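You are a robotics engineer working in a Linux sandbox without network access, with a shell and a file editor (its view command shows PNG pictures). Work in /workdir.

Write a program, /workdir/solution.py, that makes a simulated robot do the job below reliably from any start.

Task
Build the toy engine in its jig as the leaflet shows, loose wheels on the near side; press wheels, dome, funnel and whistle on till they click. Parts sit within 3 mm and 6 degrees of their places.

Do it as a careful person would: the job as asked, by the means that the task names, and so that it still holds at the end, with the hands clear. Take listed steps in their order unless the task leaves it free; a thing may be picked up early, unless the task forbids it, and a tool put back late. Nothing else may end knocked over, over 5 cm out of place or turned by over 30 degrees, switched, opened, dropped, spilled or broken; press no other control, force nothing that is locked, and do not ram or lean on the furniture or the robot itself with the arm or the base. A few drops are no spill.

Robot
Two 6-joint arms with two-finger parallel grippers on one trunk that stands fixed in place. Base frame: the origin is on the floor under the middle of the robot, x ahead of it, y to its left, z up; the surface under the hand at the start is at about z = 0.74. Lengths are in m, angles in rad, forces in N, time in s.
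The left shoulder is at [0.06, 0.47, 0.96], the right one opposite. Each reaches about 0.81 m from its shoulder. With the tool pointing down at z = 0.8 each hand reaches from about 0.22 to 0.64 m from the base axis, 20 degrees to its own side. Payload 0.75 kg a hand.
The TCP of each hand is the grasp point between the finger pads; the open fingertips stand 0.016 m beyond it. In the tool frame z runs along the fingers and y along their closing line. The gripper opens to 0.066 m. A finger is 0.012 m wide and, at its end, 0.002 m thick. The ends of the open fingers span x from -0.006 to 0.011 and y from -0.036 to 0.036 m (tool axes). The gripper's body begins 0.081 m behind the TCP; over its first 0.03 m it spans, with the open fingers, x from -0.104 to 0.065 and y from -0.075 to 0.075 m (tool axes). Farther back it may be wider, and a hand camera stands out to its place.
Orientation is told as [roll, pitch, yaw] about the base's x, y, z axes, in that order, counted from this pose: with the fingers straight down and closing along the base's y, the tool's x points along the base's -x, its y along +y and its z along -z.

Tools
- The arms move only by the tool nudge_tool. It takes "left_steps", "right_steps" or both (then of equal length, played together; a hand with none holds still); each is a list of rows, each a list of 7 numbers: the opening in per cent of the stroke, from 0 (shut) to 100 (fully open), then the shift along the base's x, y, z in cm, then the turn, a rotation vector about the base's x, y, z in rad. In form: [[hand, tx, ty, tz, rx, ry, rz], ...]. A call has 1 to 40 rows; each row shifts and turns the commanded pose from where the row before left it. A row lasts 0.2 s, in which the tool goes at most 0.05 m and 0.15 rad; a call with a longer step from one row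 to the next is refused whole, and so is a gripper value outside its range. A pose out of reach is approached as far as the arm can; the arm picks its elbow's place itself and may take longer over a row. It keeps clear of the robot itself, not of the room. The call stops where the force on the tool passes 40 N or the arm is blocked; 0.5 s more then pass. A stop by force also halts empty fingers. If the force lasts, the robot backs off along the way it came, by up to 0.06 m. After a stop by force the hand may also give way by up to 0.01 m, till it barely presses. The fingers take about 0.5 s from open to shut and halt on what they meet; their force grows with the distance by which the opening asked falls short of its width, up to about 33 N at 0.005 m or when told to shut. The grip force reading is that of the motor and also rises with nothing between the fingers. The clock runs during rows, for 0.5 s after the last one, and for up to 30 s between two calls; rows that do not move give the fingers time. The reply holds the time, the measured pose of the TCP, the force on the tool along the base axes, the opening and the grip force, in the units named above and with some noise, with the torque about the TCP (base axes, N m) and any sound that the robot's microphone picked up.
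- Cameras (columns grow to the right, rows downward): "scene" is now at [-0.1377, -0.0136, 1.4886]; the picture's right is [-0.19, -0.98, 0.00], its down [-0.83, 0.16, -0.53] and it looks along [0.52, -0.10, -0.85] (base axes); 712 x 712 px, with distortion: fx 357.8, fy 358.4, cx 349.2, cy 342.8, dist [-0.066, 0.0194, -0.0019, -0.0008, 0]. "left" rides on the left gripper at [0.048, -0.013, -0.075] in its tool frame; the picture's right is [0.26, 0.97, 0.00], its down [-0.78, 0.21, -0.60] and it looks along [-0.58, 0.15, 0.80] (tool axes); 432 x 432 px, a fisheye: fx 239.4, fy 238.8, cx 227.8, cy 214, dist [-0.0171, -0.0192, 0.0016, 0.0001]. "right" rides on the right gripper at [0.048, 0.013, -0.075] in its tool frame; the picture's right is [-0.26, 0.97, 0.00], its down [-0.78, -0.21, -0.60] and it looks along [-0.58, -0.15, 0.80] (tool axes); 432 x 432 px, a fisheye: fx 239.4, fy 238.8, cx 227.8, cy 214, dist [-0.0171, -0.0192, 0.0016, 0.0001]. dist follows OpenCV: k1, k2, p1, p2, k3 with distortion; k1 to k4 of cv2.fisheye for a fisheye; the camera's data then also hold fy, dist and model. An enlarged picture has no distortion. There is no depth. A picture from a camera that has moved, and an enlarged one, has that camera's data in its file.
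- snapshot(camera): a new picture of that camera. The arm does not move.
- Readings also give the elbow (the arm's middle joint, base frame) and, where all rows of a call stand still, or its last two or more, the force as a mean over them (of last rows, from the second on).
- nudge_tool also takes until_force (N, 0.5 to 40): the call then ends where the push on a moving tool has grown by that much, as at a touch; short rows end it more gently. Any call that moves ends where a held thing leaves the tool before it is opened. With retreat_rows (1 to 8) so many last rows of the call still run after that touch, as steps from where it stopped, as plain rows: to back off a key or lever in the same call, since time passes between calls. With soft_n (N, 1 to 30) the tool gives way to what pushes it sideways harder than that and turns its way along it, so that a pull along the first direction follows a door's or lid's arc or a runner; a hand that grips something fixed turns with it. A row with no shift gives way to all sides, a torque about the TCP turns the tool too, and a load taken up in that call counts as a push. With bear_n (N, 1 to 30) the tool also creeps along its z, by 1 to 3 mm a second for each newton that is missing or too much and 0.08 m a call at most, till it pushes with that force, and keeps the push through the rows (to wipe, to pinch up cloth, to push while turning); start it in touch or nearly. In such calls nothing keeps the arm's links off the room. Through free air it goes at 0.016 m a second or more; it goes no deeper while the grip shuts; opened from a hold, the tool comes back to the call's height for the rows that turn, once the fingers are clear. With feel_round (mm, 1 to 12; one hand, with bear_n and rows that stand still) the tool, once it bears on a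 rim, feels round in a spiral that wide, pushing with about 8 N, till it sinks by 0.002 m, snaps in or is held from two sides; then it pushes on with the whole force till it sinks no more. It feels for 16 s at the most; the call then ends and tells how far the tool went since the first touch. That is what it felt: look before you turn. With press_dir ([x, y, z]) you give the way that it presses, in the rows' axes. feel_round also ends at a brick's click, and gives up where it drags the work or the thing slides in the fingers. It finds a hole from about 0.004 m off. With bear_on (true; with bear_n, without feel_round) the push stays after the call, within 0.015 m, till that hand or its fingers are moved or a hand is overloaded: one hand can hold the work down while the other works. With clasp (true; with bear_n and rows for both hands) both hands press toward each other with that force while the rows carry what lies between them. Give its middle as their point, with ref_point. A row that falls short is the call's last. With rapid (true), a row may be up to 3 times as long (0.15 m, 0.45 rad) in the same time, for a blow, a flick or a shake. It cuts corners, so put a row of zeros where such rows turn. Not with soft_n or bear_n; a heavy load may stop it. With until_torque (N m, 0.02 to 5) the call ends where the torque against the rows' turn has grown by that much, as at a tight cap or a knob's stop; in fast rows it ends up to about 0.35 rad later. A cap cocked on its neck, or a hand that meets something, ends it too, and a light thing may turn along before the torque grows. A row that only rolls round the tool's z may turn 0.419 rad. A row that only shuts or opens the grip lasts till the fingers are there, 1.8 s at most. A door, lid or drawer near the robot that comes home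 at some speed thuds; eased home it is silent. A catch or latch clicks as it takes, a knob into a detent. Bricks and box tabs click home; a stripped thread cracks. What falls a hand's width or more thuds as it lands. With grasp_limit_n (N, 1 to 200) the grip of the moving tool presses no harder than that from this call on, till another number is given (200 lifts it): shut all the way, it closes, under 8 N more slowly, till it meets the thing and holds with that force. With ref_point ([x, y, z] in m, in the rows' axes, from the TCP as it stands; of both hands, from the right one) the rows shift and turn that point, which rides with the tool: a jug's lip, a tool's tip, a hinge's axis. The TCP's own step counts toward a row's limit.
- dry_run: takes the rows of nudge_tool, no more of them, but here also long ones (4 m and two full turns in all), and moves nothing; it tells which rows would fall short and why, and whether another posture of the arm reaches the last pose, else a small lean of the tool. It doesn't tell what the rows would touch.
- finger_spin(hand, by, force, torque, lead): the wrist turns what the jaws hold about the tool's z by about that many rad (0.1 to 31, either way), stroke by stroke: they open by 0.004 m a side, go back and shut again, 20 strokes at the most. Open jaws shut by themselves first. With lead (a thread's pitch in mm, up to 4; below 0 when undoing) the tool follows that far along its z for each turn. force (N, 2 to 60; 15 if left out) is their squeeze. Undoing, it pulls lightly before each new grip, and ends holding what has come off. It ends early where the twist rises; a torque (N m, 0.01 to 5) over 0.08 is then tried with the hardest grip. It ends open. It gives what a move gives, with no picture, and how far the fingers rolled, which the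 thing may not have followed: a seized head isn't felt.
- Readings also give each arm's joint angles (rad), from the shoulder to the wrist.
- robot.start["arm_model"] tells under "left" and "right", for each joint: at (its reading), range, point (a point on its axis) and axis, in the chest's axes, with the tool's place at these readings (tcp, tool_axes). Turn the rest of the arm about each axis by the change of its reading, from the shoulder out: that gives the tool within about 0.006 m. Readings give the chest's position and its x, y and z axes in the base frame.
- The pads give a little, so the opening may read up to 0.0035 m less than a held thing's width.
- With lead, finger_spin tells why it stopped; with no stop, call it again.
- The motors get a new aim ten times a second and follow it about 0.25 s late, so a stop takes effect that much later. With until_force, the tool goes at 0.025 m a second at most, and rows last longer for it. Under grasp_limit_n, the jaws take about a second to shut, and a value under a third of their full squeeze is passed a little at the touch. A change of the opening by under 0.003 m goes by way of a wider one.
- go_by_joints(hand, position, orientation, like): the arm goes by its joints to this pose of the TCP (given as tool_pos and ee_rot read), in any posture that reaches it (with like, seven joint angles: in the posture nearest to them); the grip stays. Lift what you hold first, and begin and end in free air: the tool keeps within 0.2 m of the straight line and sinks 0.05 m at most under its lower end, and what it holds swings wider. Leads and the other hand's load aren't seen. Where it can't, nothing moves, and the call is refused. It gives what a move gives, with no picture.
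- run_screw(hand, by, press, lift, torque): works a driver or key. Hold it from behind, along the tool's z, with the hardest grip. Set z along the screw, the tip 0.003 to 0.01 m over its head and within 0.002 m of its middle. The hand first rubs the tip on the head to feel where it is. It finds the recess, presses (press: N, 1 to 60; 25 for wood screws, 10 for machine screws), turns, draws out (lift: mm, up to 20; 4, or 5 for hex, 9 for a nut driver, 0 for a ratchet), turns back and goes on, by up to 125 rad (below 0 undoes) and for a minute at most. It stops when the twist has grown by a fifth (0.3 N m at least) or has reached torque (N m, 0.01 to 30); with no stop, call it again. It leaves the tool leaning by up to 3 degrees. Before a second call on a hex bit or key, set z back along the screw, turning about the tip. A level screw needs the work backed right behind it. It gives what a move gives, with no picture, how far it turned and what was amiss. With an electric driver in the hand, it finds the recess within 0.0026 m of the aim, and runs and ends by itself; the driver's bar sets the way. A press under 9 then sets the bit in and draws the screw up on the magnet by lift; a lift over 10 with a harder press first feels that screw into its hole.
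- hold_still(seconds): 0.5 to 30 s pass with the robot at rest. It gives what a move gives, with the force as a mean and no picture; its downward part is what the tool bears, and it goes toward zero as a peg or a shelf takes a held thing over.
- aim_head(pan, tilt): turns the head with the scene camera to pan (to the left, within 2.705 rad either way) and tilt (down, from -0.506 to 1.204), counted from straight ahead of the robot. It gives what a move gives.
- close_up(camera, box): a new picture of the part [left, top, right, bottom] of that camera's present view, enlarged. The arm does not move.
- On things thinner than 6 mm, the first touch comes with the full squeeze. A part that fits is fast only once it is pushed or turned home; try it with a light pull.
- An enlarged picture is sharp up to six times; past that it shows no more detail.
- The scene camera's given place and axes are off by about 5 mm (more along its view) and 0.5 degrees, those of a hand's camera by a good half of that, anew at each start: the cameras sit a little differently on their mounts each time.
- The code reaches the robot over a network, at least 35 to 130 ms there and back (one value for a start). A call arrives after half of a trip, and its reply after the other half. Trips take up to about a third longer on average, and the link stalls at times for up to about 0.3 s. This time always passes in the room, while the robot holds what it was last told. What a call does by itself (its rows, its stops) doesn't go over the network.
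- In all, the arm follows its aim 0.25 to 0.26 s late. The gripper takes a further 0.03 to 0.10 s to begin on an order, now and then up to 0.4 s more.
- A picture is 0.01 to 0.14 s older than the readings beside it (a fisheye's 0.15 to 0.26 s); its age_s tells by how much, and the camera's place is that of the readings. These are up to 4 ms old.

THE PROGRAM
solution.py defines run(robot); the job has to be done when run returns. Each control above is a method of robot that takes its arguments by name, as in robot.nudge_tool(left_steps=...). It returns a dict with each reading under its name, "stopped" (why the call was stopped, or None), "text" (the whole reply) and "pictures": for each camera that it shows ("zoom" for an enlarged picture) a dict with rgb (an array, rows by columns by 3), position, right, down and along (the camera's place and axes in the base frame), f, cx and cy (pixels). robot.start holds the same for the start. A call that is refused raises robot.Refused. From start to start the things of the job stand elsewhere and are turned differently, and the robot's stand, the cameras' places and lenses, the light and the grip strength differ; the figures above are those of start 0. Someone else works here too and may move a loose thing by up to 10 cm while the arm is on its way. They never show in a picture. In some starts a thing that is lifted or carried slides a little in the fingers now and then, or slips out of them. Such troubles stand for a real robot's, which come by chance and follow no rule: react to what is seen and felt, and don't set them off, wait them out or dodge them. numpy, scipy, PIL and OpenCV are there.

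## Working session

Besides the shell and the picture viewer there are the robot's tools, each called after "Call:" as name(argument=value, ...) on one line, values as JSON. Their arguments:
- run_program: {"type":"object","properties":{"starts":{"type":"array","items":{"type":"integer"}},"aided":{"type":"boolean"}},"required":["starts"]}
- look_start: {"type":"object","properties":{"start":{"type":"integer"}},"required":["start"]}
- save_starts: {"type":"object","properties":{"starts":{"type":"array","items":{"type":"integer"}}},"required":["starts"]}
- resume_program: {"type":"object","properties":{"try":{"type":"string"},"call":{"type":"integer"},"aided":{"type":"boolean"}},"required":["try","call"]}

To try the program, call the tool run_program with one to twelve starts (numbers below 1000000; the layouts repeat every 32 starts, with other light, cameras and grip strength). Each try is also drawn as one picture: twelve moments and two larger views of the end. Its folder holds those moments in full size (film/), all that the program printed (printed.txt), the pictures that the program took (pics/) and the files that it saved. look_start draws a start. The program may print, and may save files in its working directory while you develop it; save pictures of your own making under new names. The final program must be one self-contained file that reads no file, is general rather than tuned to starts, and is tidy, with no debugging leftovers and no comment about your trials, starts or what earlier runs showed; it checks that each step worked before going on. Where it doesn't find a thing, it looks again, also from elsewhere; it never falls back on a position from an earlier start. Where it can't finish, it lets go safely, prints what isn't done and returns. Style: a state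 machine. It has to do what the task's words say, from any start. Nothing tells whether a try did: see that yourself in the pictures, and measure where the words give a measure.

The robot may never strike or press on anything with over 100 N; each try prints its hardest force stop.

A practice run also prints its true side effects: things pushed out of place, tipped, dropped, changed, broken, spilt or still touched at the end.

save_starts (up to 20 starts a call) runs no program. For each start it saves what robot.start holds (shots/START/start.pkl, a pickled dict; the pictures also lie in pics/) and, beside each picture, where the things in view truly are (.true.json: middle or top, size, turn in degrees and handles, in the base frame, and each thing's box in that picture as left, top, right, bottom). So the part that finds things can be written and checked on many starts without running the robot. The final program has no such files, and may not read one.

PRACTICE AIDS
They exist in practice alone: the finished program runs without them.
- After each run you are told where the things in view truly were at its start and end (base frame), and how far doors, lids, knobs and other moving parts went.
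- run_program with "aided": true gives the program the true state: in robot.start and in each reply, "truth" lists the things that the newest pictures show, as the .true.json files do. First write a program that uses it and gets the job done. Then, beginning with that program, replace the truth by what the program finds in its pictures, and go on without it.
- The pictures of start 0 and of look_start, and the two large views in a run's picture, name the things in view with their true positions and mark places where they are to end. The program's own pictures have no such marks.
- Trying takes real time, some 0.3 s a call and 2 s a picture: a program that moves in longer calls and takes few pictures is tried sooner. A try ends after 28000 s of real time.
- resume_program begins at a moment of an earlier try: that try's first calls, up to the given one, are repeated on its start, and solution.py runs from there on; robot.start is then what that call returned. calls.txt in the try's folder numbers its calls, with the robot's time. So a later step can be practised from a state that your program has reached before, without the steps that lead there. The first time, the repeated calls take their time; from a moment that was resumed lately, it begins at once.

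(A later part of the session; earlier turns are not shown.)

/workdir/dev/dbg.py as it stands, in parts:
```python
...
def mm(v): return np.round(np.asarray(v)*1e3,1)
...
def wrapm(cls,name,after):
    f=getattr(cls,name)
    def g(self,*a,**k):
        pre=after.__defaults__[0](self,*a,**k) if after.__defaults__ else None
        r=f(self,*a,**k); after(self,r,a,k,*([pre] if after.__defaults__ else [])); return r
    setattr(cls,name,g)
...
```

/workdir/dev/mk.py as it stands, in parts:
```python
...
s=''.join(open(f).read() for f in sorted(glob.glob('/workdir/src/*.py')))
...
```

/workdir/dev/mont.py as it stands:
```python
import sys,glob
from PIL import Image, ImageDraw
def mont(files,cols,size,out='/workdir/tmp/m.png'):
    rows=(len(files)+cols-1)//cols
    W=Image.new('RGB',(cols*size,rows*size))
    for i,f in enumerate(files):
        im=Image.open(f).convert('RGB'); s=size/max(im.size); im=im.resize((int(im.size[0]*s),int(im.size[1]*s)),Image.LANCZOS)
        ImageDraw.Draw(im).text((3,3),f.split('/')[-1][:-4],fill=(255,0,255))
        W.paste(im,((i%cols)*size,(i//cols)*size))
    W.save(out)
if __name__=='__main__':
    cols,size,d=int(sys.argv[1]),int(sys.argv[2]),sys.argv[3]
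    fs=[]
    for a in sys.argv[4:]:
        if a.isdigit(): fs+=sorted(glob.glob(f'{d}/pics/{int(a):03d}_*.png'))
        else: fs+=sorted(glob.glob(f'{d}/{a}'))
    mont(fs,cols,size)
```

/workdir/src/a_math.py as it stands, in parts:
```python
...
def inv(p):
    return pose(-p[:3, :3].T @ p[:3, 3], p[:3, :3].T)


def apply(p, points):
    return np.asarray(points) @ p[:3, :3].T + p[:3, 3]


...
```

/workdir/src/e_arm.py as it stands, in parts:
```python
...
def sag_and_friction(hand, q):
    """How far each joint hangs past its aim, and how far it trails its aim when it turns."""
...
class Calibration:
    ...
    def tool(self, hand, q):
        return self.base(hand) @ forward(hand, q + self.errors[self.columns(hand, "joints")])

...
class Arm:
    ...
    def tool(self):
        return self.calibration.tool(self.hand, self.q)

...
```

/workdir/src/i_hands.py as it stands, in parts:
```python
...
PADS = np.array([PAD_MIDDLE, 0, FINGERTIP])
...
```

View /workdir/tmp/m.png

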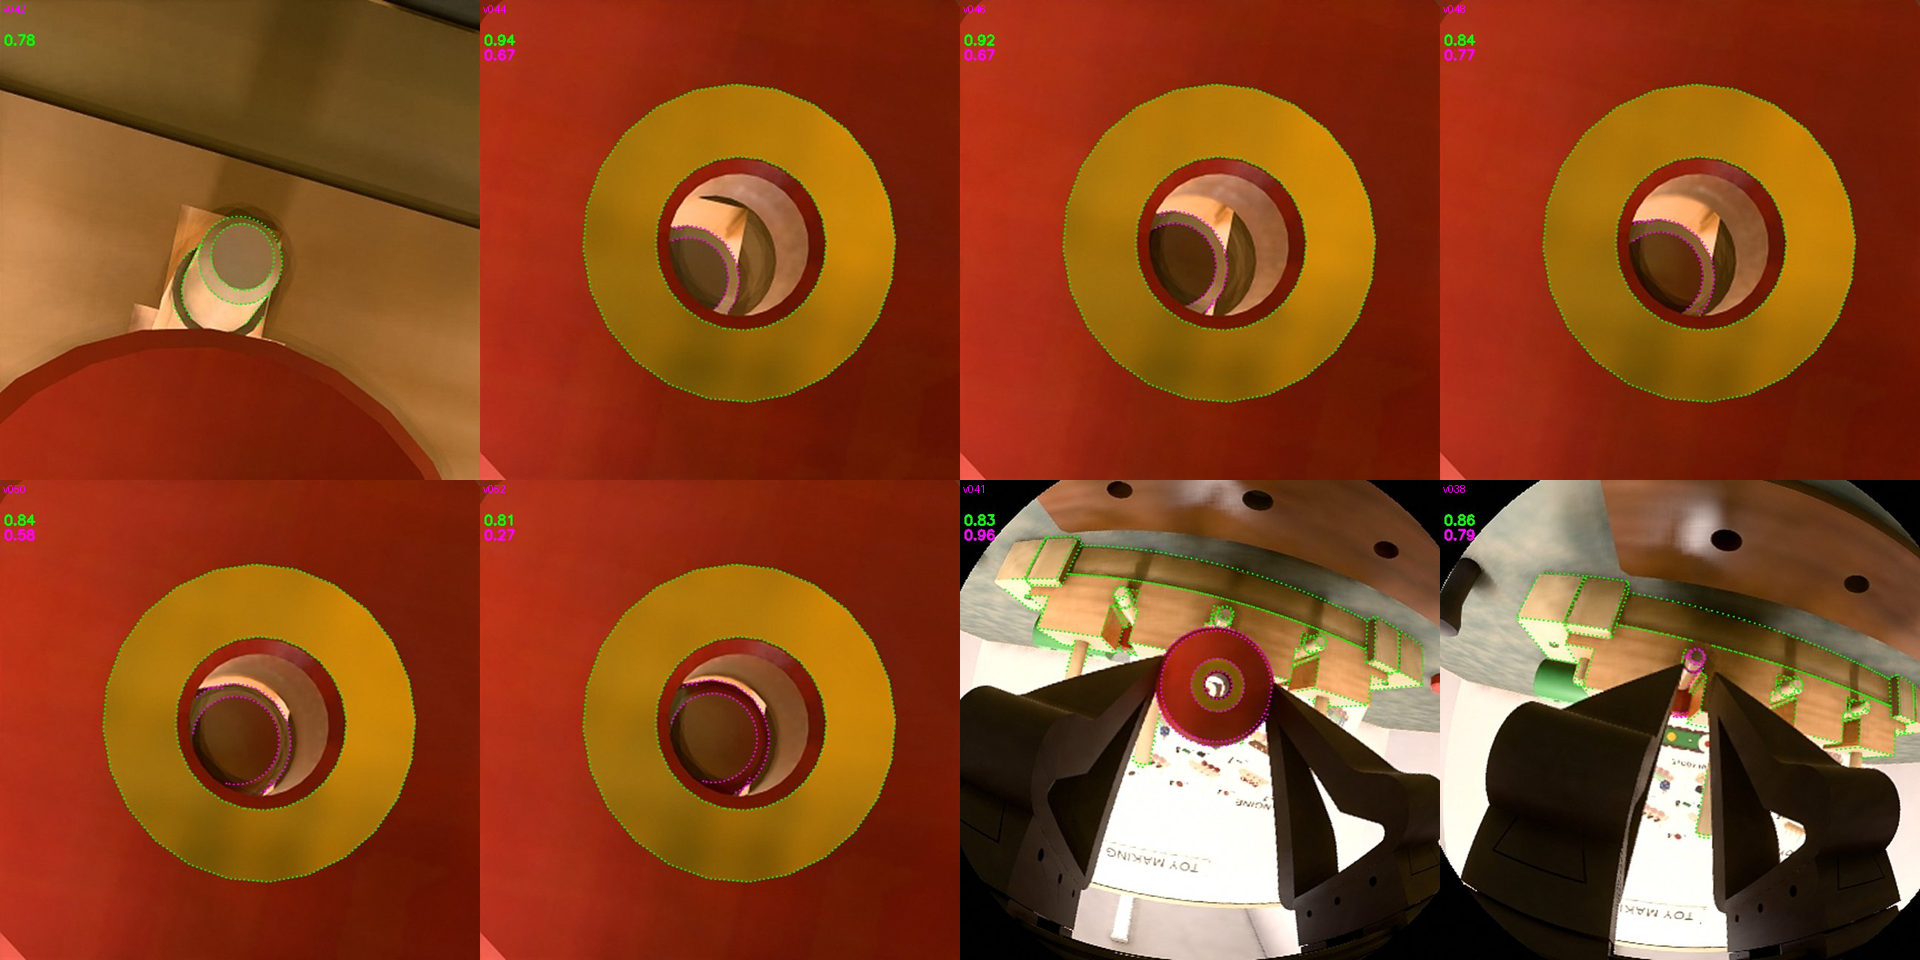

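```bash
cd /workdir; cat dev/sk.py | cut -c1-260
```

```text
def tol(x,y,z,a): return np.array([x*MM,y*MM,z*MM,a,a,a])
def pick(H,thing,choice):
    arm,grasp,world,eyes=choice.arm,choice.grasp,H.world,H.eyes
    turn=inv(thing.pose)@choice.place
    H.travel(arm,shifted(choice.tool,Z*HOVER),opening=grasp.opening)
    for height,doubt in ((0.02,3*MM),(0,1*MM)):
        view=eyes.hand_view(arm,world); old=thing.pose
        ok=eyes.locate(arm,view,world,thing,doubt)
        P('locate v%d'%view.number,ok,'%.2f'%view.matches[-1].score,mm(difference(thing.pose,old)),'z',mm(thing.pose[2,3]-TABLE))
        if not ok and height:
            ok=eyes.search_near(view,world,thing,.13,False); P('search',ok,mm(difference(thing.pose,old)))
            return None
        target=thing.pose@turn@grasp.tool
        arm.glide(shifted(target,Z*(height or .004)))
    arm.settle(shifted(target,Z*.004),tol(1.2,1.2,3,.03))
    ok=arm.settle(target,tol(1,1,.8,.03),np.array([PAD_MIDDLE,0,FINGERTIP]))
    P('at grasp',ok,mm(arm.miss(target,np.zeros(3))))
    arm.set_gap(0); arm.set_gap(0)
    P('closed gap',mm(arm.gap),'miss',mm(arm.miss(target,np.zeros(3))),H.link.readings[arm.hand+'_gripper_force'])
    hold=inv(thing.pose@turn)@arm.tool
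    d=difference(hold,grasp.tool); c=grasp.tool[:3,1]
    hold=stepped(grasp.tool,np.r_[d[:3]-c*(d[:3]@c),c*(d[3:]@c)])
    arm.shift(Z*0.04); P('lifted gap',mm(arm.gap))
    return hold
def above(H,thing,step,choice,hold,gap=.012):
    arm,world,eyes=choice.arm,H.world,H.eyes
    seat=pose(-Z*step.short)@choice.place
    H.travel(arm,pose(step.entry*(step.travel+gap))@seat@hold,thing,hold)
    return look(H,arm,thing,seat,hold)
def look(H,arm,thing,seat,hold):
    world,eyes=H.world,H.eyes
    view=eyes.hand_view(arm,world)
    new=eyes.sight_held(arm,view,world,thing,hold)
    P('held v%d'%view.number,new is not None,'%.2f'%view.matches[-1].score,mm(difference(inv(new),inv(hold))) if new is not None else '','gap',mm(arm.gap))
    hold=hold if new is None else new
    fix=eyes.sight_engine(arm,view,world,thing.kind.bodies(arm.tool@inv(hold)),thing)
    P('engine',fix is not None,'%.2f'%view.matches[-1].score,view.matches[-1].count,mm(difference(fix@seat,seat)) if fix is not None else '')
    return (seat if fix is None else fix@seat),hold
def advance(H,arm,seat,hold,entry,point,start,end,stride,limit=4*MM):
    """point in the part's frame"""
    p=apply(inv(hold),point); h=start
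    while True:
        h-=stride
        miss=arm.miss(seat@hold,p); lat=miss[:3]-entry*(miss[:3]@entry)
        arm.shift(-entry*stride+lat*.5)
        miss=arm.miss(seat@hold,p); left=-miss[:3]@entry; lag=(apply(arm.tool,p)-apply(arm.steered,p))@entry
        P(' adv left',mm(left),'lag',mm(lag),'miss',mm(miss),'F',H.link.readings[arm.hand+'_force'],'gap',mm(arm.gap))
        if lag>limit or left<end: return left
def T(H,near):
    return [(x['centre'],x['tilt'],x['yaw']) for n in('axle','wheel') for x in true(H,n,near) if (x['size'][2]>.03)==(n=='axle')]
def sight_axle(H,arm,view,thing,held=(),tilt=.05):
    w=H.world; R=w.jig[:3,:3]; pivot=apply(w.jig,(.02,apply(inv(w.jig),thing.middle)[1],.028))
    sp=np.array([[.5*MM,0,0,0,0,0],[tilt*.015,0,0,0,tilt,0],[0,.3*MM,0,0,0,0],[0,0,0,0,0,.01],[0,0,.2*MM,0,0,0]]).T
    m=Match([view],thing.bodies,view.fingers+list(held)+w.bodies(thing),pivot,np.kron(np.eye(2),R)@sp,True)
    p=m.motion@thing.pose
    P('axle v%d'%view.number,'%.2f'%m.score,m.count,'tip',mm(apply(inv(w.jig)@p,(0,0,.066))),'tilt %.1f'%np.degrees(np.arcsin(p[2,2])))
    return p
def take(H,step,hands,ok=lambda p:True):
    for n in range(3):
        plans=[(Planner(H.world,{h:H.arms[h] for h in hands},t).plan(t,step),t) for t in H.world.things if t.kind is step.kind and not t.fitted]
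        plan,thing=min([p for p in plans if p[0] and p[0][3]],key=lambda p:p[0][0])
        P('PLAN',plan[0],thing.pose[:3,3],'tool z',plan[1].tool[:3,2],plan[2].tool[:3,2],'x',plan[2].tool[:3,0])
        hold=pick(H,thing,plan[1])
        if hold is not None: return thing,plan[2],hold
def lay_axle(H,step):
    thing,choice,hold=take(H,step,['left']); a=choice.arm; world=H.world
    off=pose(X*.003); choice.place=off@choice.place
    seat,hold=above(H,thing,step,choice,hold,.012); p=np.array([0,0,.032]); pt=apply(inv(hold),p)
    a.glide(pose(Z*.028)@seat@hold); a.settle(pose(Z*.026)@seat@hold,tol(1,.8,3,.015),pt)
    a.glide(pose(Z*.010)@seat@hold,.008); a.settle(pose(Z*.008)@seat@hold,tol(1,.6,2,.012),pt)
    advance(H,a,seat,hold,Z,p,.008,.002,.003,3*MM); seat=inv(off)@seat
    advance(H,a,pose(Z*.0005)@seat,hold,X,p,.004,-.003,.002,2*MM)
    a.settle(pose(Z*.0003-X*min(0,a.miss(seat@hold,pt)[0]*-1))@seat@hold,tol(1,.6,.8,.02),pt,3)
    H.link.call('snapshot',camera='left'); P('before release',mm(a.miss(seat@hold,pt)),T(H,thing.middle*0+seat[:3,3]))
    a.set_gap(.013); thing.pose,thing.fitted=world.jig@step.place,True
    a.shift(-X*.015+Z*.01); view=H.eyes.hand_view(a,world); H.eyes.sight_engine(a,view,world,(),thing)
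    thing.pose=sight_axle(H,a,view,thing); P('after',T(H,seat[:3,3]))
    return thing

def steer(H,a,target,pt,tolr,tag=''):
    miss=a.miss(target,pt); a.follow([a.goal+a.correction(miss,pt,tolr)]); return a.miss(target,pt)
def thread(H,a,thing,ax,seat,hold):
    world,eyes=H.world,H.eyes
    side=np.sign((a.calibration.camera(a.hand,a.q)[0][:3,3]-a.tool[:3,3])[1])
    a.glide(pose(-X*.025+Z*.015+Y*-.036*side)@seat@hold)
    view=eyes.hand_view(a,world); new=eyes.sight_held(a,view,world,thing,hold); P('held',view.number,mm(difference(inv(new),inv(hold)))); hold=new
    held=thing.kind.bodies(a.tool@inv(hold)); fix=eyes.sight_engine(a,view,world,held,thing); ax.pose=sight_axle(H,a,view,ax,held,.03); P(T(H,ax.middle))
    d=ax.pose[:3,2]; tip=apply(ax.pose,(0,0,.066)); s=np.sign(seat[:3,2]@d); inner=Z*(0 if s>0 else .012)
    R=rot(turn_between(seat[:3,2]*s,d))@seat[:3,:3]; mouth=pose(tip-R@inner-Z*.0005,R); pt=apply(inv(hold),inner)
    at=lambda h: pose(d*h)@mouth@hold
    a.glide(at(.012)); a.settle(at(.008),tol(2,1,1,.015),pt,4)
    h=.008
    for n in range(22):
        m=steer(H,a,at(h-.002),pt,tol(.6,.2,.2,.005)); m=a.miss(at(0),pt); h=-m[:3]@d; lat=m[:3]+d*h
        H.link.call('snapshot',camera='left') if h<.002 else 0
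        P(' h',mm(h),'lat',mm(lat[1:]),'ang',mm(m[4:]),[x for x in T(H,ax.middle) if abs(x[0][1]-ax.middle[1]+.013)<.02] if h<.002 else '')
        if .0005<h<.003 and norm(lat)>.0008: h+=.002
        if h<-.0105: break
    return hold,mouth
def peek(H,a,point,r=.013):
    v=View(H.link.call('snapshot',camera=a.hand)['pictures'][a.hand]); v.pose=a.calibration.camera(a.hand,a.q)[0]
    u,w=v.project(point); h=int(v.focal[0]*r/norm(point-v.eye)); return H.link.call('close_up',camera=a.hand,box=[int(u)-h,int(w)-h,int(u)+h,int(w)+h])
def prelook(H,a,thing,ax,seat,hold,tilt=.03):
    world,eyes=H.world,H.eyes
    a.glide(pose(-X*.025+Z*.015+Y*.036)@seat@hold)
    view=eyes.hand_view(a,world); new=eyes.sight_held(a,view,world,thing,hold); P('held',view.number,mm(difference(inv(new),inv(hold)))); hold=new
    held=thing.kind.bodies(a.tool@inv(hold)); fix=eyes.sight_engine(a,view,world,held,thing); ax.pose=sight_axle(H,a,view,ax,held,tilt); return hold
def TT(H,ax): return [x[:2] for x in T(H,ax.middle) if abs(x[0][1]-ax.middle[1]+.013)<.02]
def enter(H,a,ax,seat,hold,depth,peeks=False):
    d=ax.pose[:3,2]; tip=apply(ax.pose,(0,0,.066)); s=np.sign(seat[:3,2]@d); inner=Z*(0 if s>0 else .012)
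    R=rot(turn_between(seat[:3,2]*s,d))@seat[:3,:3]; mouth=pose(tip-R@inner,R); pt=apply(inv(hold),inner)
    at=lambda h: pose(d*h)@mouth@hold
    a.glide(at(.013)); a.settle(at(.009),tol(2,1,1,.015),pt,4)
    h=.009; log=[]
    for n in range(22):
        m=steer(H,a,at(h-.002),pt,tol(.6,.2,.2,.005)); m=a.miss(at(0),pt); h=-m[:3]@d; lat=m[:3]+d*h
        if h<.004: log.append('%.1f:%s'%(h*1e3,mm(lat[1:])))
        if peeks and h<.004: peek(H,a,apply(a.tool@inv(hold),Z*.006))
        if h<-depth: break
    H.link.call('snapshot',camera='left'); t=TT(H,ax); e=round(39-1e3*(t[0][0][0]-t[1][0][0])) if len(t)==2 else None
    P('ENTER',*log,'ang',mm(m[4:]),t,'e',e)
    return e,at
class Bore:
    colour='red'
    def __init__(s,place): s.pose=place
    def hides(s,eye,points,skin=0):
        back=inv(s.pose); eye,points=apply(back,eye),apply(back,points); rays=points-eye
        at=[eye+rays*((z-eye[2])/rays[:,2:]).clip(0,1) for z in (.7*MM,11.3*MM)]
        return np.linalg.norm(np.array(at)[...,:2],axis=-1).max(0)>4.15*MM
FACE=Shape().holes(9.5,[(0,0)],0,12).holes(5.2,[(0,0)],0,12)
def hand_zoom(H,a,view,point,r):
    u,w=view.project(point); h=max(36,int(view.focal[0]*r/norm(point-view.eye)))
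    z=View(H.link.call('close_up',camera=a.hand,box=[int(u)-h,int(w)-h,int(u)+h,int(w)+h])['pictures']['zoom'])
    z.pose=view.pose@inv(View(view.picture).pose)@z.pose; z.mat=view.mat; z.fingers=view.fingers
    _n[0]+=1; z.number=_n[0]
    return z
def ring(a,z,hold):
    place=a.tool@inv(hold); m=Match([z],[Body(FACE,place,'red')],[],place[:3,3],spread_of(.6*MM,0),True)
    return (inv(m.motion@place)@a.tool if m.score>.5 else hold),m.score
def thread(H,a,thing,ax,seat,hold):
    world,eyes=H.world,H.eyes; y=apply(inv(world.jig),ax.middle)[1]
    a.glide(pose(-X*.025+Z*.042)@seat@hold)
    view=eyes.hand_view(a,world); hold=eyes.sight_held(a,view,world,thing,hold)
    held=thing.kind.bodies(a.tool@inv(hold)); eyes.sight_engine(a,view,world,held,thing)
    z=hand_zoom(H,a,view,apply(ax.pose,(0,0,.06)),.016); tilt=.04
    sp=np.array([[.5*MM,0,0,0,0,0],[tilt*.015,0,0,0,tilt,0],[0,.4*MM,0,0,0,0],[0,0,0,0,0,.01],[0,0,.2*MM,0,0,0]]).T
    m=Match([z],ax.bodies[1:],z.fingers+held+world.bodies(ax),apply(world.jig,(.02,y,.028)),sp,True); ax.pose=m.motion@ax.pose
    P('tip %.2f'%m.score,mm(apply(inv(world.jig)@ax.pose,(0,0,.066))),'tilt %.1f'%np.degrees(np.arcsin(ax.pose[2,2])),TT(H,ax))
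    def at(h):
        d=ax.pose[:3,2]; return pose(apply(ax.pose,(0,0,.066+h)),rot(turn_between(seat[:3,2],d))@seat[:3,:3])@hold
    a.glide(at(.014)); pt=inv(hold)[:3,3]; a.settle(at(.009),tol(2,1,1,.015),pt,4)
    for n in range(14):
        view=eyes.hand_view(a,world); z=hand_zoom(H,a,view,apply(a.tool@inv(hold),Z*.006),.013); hold,sc=ring(a,z,hold); pt=inv(hold)[:3,3]
        m=Match([z],ax.bodies[1:],[Bore(a.tool@inv(hold))],apply(ax.pose,(0,0,.066)),spread_of((.2*MM,.8*MM,1.2*MM),0),True)
        if m.score>.45: ax.pose=m.motion@ax.pose
        ms=a.miss(at(0),pt); d=ax.pose[:3,2]; h=-ms[:3]@d; lat=ms[:3]+d*h
        P(' v%d ring %.2f tip %.2f h'%(z.number,sc,m.score),mm(h),'lat',mm(lat[1:]),'ang',mm(ms[4:]),mm(apply(inv(world.jig)@ax.pose,(0,0,.066))),TT(H,ax))
        if m.score<.45: raise Trouble('no tip')
        if h<-.003: break
        goal=max(h-.004,.0015) if h>.0025 else h-.002 if norm(lat)<.0008 else h
        a.follow([a.goal+a.correction(a.miss(at(goal),pt),pt,tol(.6,.2,.2,.005))],soft_n=30)
    start=a.tool; end=pose(-X*.002+Z*.0005)@seat@hold
    for share in (.25,.5,.75,1):
        goal=stepped(start,difference(end,start)*share)
        a.follow([a.goal+a.correction(a.miss(goal,pt),pt,tol(.6,.2,.2,.005))],soft_n=30); H.link.call('snapshot',camera='left'); P(' deep',mm(a.miss(end,pt)),TT(H,ax))
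    a.set_gap(.054); a.shift(-a.tool[:3,2]*.03); thing.pose=seat; thing.fitted=True
    view=eyes.hand_view(a,world); P(TT(H,ax)); a.shift(Z*.05)
def sight_x(H,a,view,thing):
    w=H.world; m=Match([view],thing.bodies[:1],view.fingers+w.bodies(thing),thing.middle,spread_of((2*MM,.4*MM,.4*MM),0))
    thing.pose=m.motion@thing.pose; return m.score
def pinch_poses(H,a,y,roll,z):
    w=H.world; out=[]; pl=Planner(w,H.arms); 
    pl.obstacles=Cluster(w.fixtures()+w.loose()+[Body(JIG,w.jig)])
    for lean in np.arange(-50,51,5):
        for side in (1,-1):
            R=rot(Y*-roll)@rot(X*lean*DEG)@rot(Z*side*np.pi/2)@DOWN
            near=np.array([PAD_MIDDLE,np.sign(-R[0,1])*.0329,FINGERTIP])
            tool=w.jig@pose(np.array([-.033,y,z])-R@near,R); q=a.reach(tool)
            if np.isfinite(strain(q)):
                room,h=pl.clearance(a,hand_cluster(66),q,.012); out.append((float(strain(q))+(lean/45)**2+3*(1-room/.012)**3,lean,side,round(room*1e3,1),tool,near))
    out.sort(key=lambda r:r[0]); P([(round(o[0],2),)+o[1:4] for o in out[:5]]); return out[0][4:]
def pair(H,y):
    w=H.world; f=[t for t in w.things if t.fitted and abs(apply(inv(w.jig),t.middle)[1]-y)<.01]
    return [t for t in f if t.kind is AXLE][0],[t for t in f if t.kind is WHEEL][0]
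def look_pair(H,a,ax,wh):
    w=H.world; view=H.eyes.hand_view(a,w); H.eyes.sight_engine(a,view,w); s=[sight_x(H,a,view,t) for t in (ax,wh)]
    xs=apply(inv(w.jig),[ax.pose[:3,3],apply(wh.pose,Z*.012)])[:,0]; P('pair v%d'%view.number,np.round(s,2),mm(xs),'L',mm(xs[0]-xs[1]),TT(H,ax)); return xs
def rolled(H,a,y,roll=21*DEG):
    w=H.world; out=[]; pl=Planner(w,H.arms)
    for lean in np.arange(-30,31,5):
        for side in (1,-1):
            R=rot(X*lean*DEG)@rot(Y*-roll)@rot(Z*side*np.pi/2)@DOWN
            far=np.array([PAD_MIDDLE,np.sign(R[0,1])*.0329,FINGERTIP])
            tool=w.jig@pose(np.array([0,y,.033])+rot(X*lean*DEG)@Z*.022-R@far,R); q=a.reach(shifted(tool,X*.027))
            if np.isfinite(strain(q)):
                room,h=pl.clearance(a,Cluster([Body(PALM,np.eye(4))]),q,.012); out.append((float(strain(q))+(lean/45)**2+3*(1-room/.012)**3,int(lean),side,float(round(room*1e3,1)),tool,far))
    out.sort(key=lambda r:r[0]); P([(round(float(o[0]),2),)+o[1:4] for o in out[:2]]); return out[0][4:]
COMPLIANCE=np.array([2.9,2.9,2.1,4,4,4])*1e-3
def bear(a,q,force,point,rows=3):
    goal=q+COMPLIANCE*(jacobian(a.hand,q,point)[:3].T@force)
    return a.follow(np.linspace(a.goal,goal,rows+1)[1:],soft_n=30)
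def click(H,a,y,N=12,F=9):
    link,world=H.link,H.world; ax,wh=pair(H,y)
    tool,far=rolled(H,a,y,19.5*DEG); s=np.array([1,-1,1])
    H.travel(a,shifted(tool,X*.02+Z*.03),opening=FULL_GAP)
    a.glide(shifted(tool,X*.023+Z*.007)); xs=look_pair(H,a,ax,wh)
    t=shifted(tool,X*(xs[1]-.0015+.0622))
    a.settle(shifted(t,Z*.003),tol(.5,1,1,.01),far); a.settle(shifted(t,Z*.0005),tol(.4,.8,.5,.01),far)
    def show(tag):
        link.call('snapshot',camera='left'); g=np.array([1,a.gap/.0658,1])
        P(tag,'far',mm(apply(inv(world.jig)@a.tool,far*g)),'near',mm(apply(inv(world.jig)@a.tool,far*g*s)),'lag',mm(a.tool[:3,3]-a.steered[:3,3]),'gap',mm(a.gap),link.readings['left_gripper_force'],link.readings['left_force'],TT(H,ax))
    show('start'); q=a.reach(shifted(t,-Z*.0005))
    for n in (2,6,N): bear(a,q,-Z*n,far); show('bear %d'%n)
    a.set_gap(a.gap-.0055,grasp_limit_n=F); show('close')
    bear(a,a.q,Z*0,far); show('relax')
    a.set_gap(FULL_GAP,grasp_limit_n=200); show('open')
    a.shift(Z*.03); look_pair(H,a,ax,wh)
```

```bash
cd /workdir; sed -n 70,106p runs/031_start11/calls.txt | cut -c1-260; ls runs/031_start11/film runs/031_start11/pics | head -80; cat runs/031_start11/printed.txt | head -20
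```

```text
70 155.9 s nudge_tool
71 156.9 s hold_still
72 157.0 s snapshot
73 158.0 s nudge_tool
74 158.8 s nudge_tool
75 159.5 s nudge_tool
76 160.3 s nudge_tool
77 161.1 s nudge_tool
78 161.9 s nudge_tool
79 162.6 s nudge_tool
80 163.4 s nudge_tool
81 164.2 s nudge_tool
82 165.1 s nudge_tool
83 166.1 s nudge_tool
84 167.1 s nudge_tool
85 167.8 s nudge_tool
86 168.6 s nudge_tool
87 169.4 s nudge_tool
88 170.2 s nudge_tool
89 170.9 s nudge_tool
90 171.7 s nudge_tool
91 172.5 s nudge_tool
92 173.2 s nudge_tool
93 174.0 s nudge_tool
94 174.8 s nudge_tool
95 175.5 s nudge_tool
96 176.3 s nudge_tool
97 177.1 s nudge_tool
98 177.9 s nudge_tool
99 178.6 s nudge_tool
100 179.4 s nudge_tool
101 180.6 s nudge_tool
102 181.9 s nudge_tool
103 182.9 s nudge_tool
104 184.0 s hold_still
105 184.0 s snapshot
runs/031_start11/film:
00_0s.png
01_9s.png
02_30s.png
03_58s.png
04_71s.png
05_84s.png
06_96s.png
07_109s.png
08_124s.png
09_154s.png
10_172s.png
11_184s.png

runs/031_start11/pics:
000_left.json
000_left.png
000_right.json
000_right.png
000_scene.json
000_scene.png
004_scene.json
004_scene.png
005_zoom.json
005_zoom.png
006_scene.json
006_scene.png
007_zoom.json
007_zoom.png
008_zoom.json
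008_zoom.png
009_zoom.json
009_zoom.png
010_zoom.json
010_zoom.png
011_zoom.json
011_zoom.png
012_zoom.json
012_zoom.png
016_right.json
016_right.png
021_right.json
021_right.png
025_right.json
025_right.png
029_right.json
029_right.png
033_right.json
033_right.png
037_right.json
037_right.png
041_right.json
041_right.png
047_left.json
047_left.png
051_left.json
051_left.png
055_left.json
055_left.png
059_left.json
059_left.png
063_left.json
063_left.png
067_left.json
067_left.png
070_left.json
070_left.png
074_left.json
074_left.png
077_left.json
077_left.png
087_left.json
087_left.png
090_left.json
090_left.png
126_left.json
126_left.png
Setback: the axle at +52 mm does not sit in its place.
```

```bash
cd /workdir; python3 dev/mont.py 3 600 runs/031_start11 v025.jpg v026.jpg v027.jpg v028.jpg film/1[01]*.png
```

```text
(no output)
```

View /workdir/tmp/m.png

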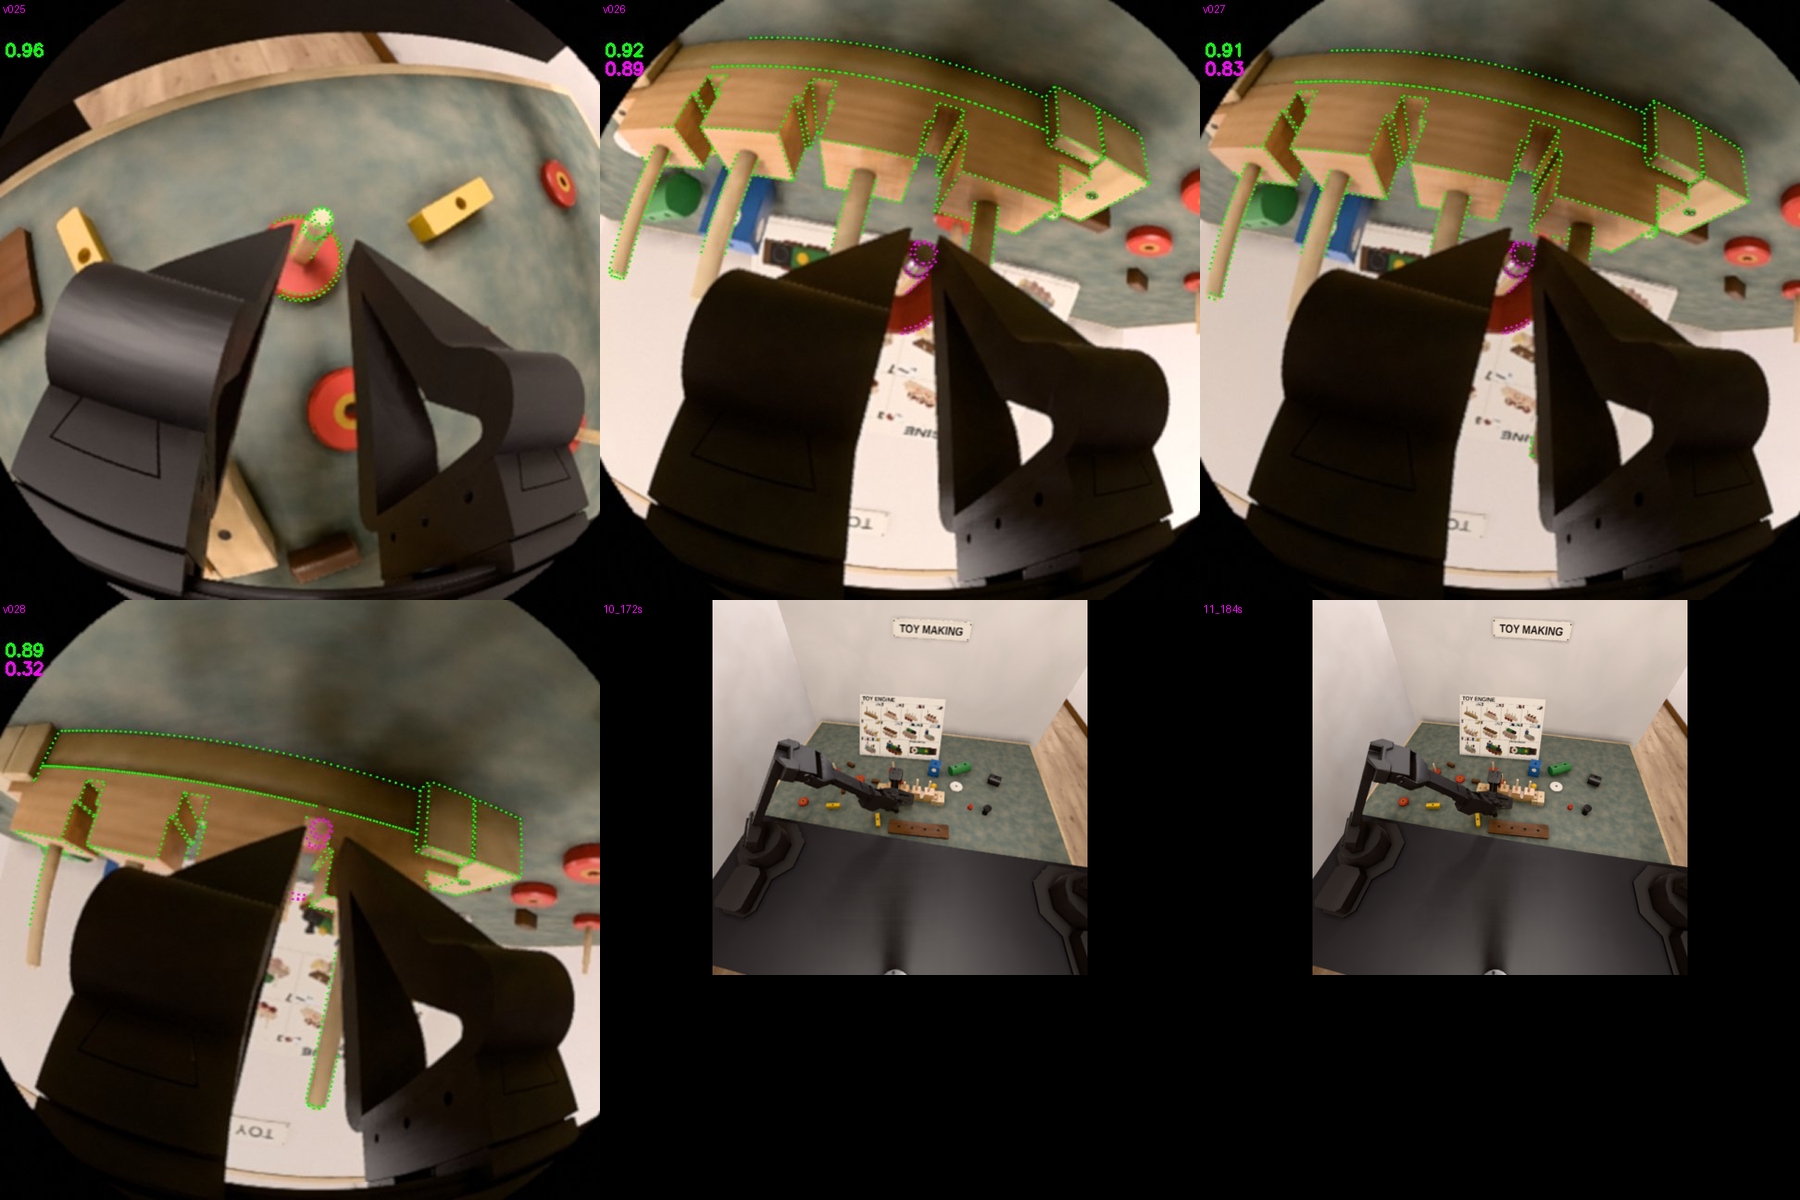

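```bash
cd /workdir; cat >> dev/dbg.py <<'E'
TRACE=[False]
def _tr(s,r,a,k):
    if TRACE[0] and k:
        J=inv(_J[0].world.jig); t=s.tool; g=s.calibration.tool(s.hand,s.goal); am=s.calibration.tool(s.hand,s.aim+sag_and_friction(s.hand,s.goal)[0])
        print('      f%d'%_calls[0],'pads',mm(apply(J@t,PADS)),'lag',mm(apply(t,PADS)-apply(g,PADS)),'dq',mm(s.q-s.goal).round(),'sides',s.sides.astype(int),'F',s.link.readings[s.hand+'_force'],'gap',mm(s.gap),file=_out,flush=True)
wrapm(Arm,'follow',_tr)
E
sed -i "s/    if 'halt' in a: s+='HALT\[0\]=True\\\\n'/&\n    if 'trace' in a: s+='TRACE[0]=True\\\\n'/" dev/mk.py; cat dev/mk.py; python3 dev/mk.py halt trace resume=031_start11/66 stop=1
```

```text
"""mk.py [halt] [keep] [stop=N] [resume=run/call] [x=file]"""
import sys,glob
a=dict((x.split('=',1)+[''])[:2] for x in sys.argv[1:])
s=''.join(open(f).read() for f in sorted(glob.glob('/workdir/src/*.py')))
if 'clean' not in a:
    s+='\nKEEP=%r\n'%('keep' in a)+open('/workdir/dev/dbg.py').read()
    if 'halt' in a: s+='HALT[0]=True\n'
    if 'trace' in a: s+='TRACE[0]=True\n'
    if 'stop' in a: s+=f'STOP[0]=lambda job,name: name=="choose" and job.step is not None and STEPS.index(job.step)>={a["stop"]} and not job.unpressed()\n'
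    if 'resume' in a: r,c=a['resume'].split('/'); s+=f'RESUME[0]="/workdir/runs/{r}/s{int(c):04d}.pkl"\n'
    if 'x' in a: s+=open('/workdir/dev/'+a['x']).read()
open('/workdir/solution.py','w').write(s.rstrip('\n')+'\n'); compile(s,'solution.py','exec'); print(len(s.splitlines()),'lines')
2299 lines
```

Call:
resume_program(try="031_start11", call=66, aided=true)

```text
start 11: the program ran to its end; ended at 215 s after 75 calls; force stops 0; side effects: none; picture: runs/032_start11/film.png
truly, at the start (base frame, m): wheeled axle middle [0.569, 0.152, 0.773], turned -45.0 degrees; walnut keeper middle [0.408, 0.356, 0.749], turned -76.0 degrees; wheeled axle middle [0.51, 0.43, 0.773], turned 5.0 degrees; walnut keeper middle [0.483, 0.221, 0.749], turned 180.0 degrees; wheeled axle middle [0.316, 0.269, 0.773], turned 99.0 degrees; walnut keeper middle [0.568, 0.373, 0.749], turned 158.0 degrees; yellow buffer beam middle [0.314, 0.369, 0.75], turned -167.0 degrees; yellow buffer beam middle [0.28, 0.162, 0.75], turned 108.0 degrees; walnut footplate middle [0.272, -0.005, 0.745], turned -87.0 degrees; green boiler middle [0.625, -0.17, 0.762], turned 119.0 degrees; black smokebox middle [0.577, -0.334, 0.762], turned 72.0 degrees; blue cab middle [0.594, -0.048, 0.773], turned -7.0 degrees; white cab roof middle [0.521, -0.157, 0.745], turned 1.0 degrees; loose red wheel middle [0.398, 0.267, 0.746], turned -104.0 degrees; loose red wheel middle [0.487, 0.3, 0.746], turned -89.0 degrees; loose red wheel middle [0.313, 0.511, 0.746], turned 5.0 degrees
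truly, at the end (base frame, m): wheeled axle middle [0.569, 0.152, 0.773], turned -45.0 degrees; walnut keeper middle [0.408, 0.356, 0.749], turned -76.0 degrees; wheeled axle middle [0.51, 0.43, 0.773], turned 5.0 degrees; walnut keeper middle [0.483, 0.221, 0.749], turned 180.0 degrees; wheeled axle middle [0.494, 0.101, 0.773], turned 122.0 degrees; walnut keeper middle [0.568, 0.373, 0.749], turned 158.0 degrees; yellow buffer beam middle [0.314, 0.369, 0.75], turned -167.0 degrees; yellow buffer beam middle [0.28, 0.162, 0.75], turned 108.0 degrees; walnut footplate middle [0.272, -0.005, 0.745], turned -87.0 degrees; green boiler middle [0.625, -0.17, 0.762], turned 119.0 degrees; black smokebox middle [0.577, -0.334, 0.762], turned 72.0 degrees; blue cab middle [0.594, -0.048, 0.773], turned -7.0 degrees; white cab roof middle [0.521, -0.157, 0.745], turned 1.0 degrees; loose red wheel middle [0.398, 0.267, 0.746], turned -104.0 degrees; loose red wheel middle [0.487, 0.3, 0.746], turned -89.0 degrees; loose red wheel middle [0.313, 0.511, 0.746], turned 5.0 degrees
Setback: the axle at +52 mm does not sit in its place.
```

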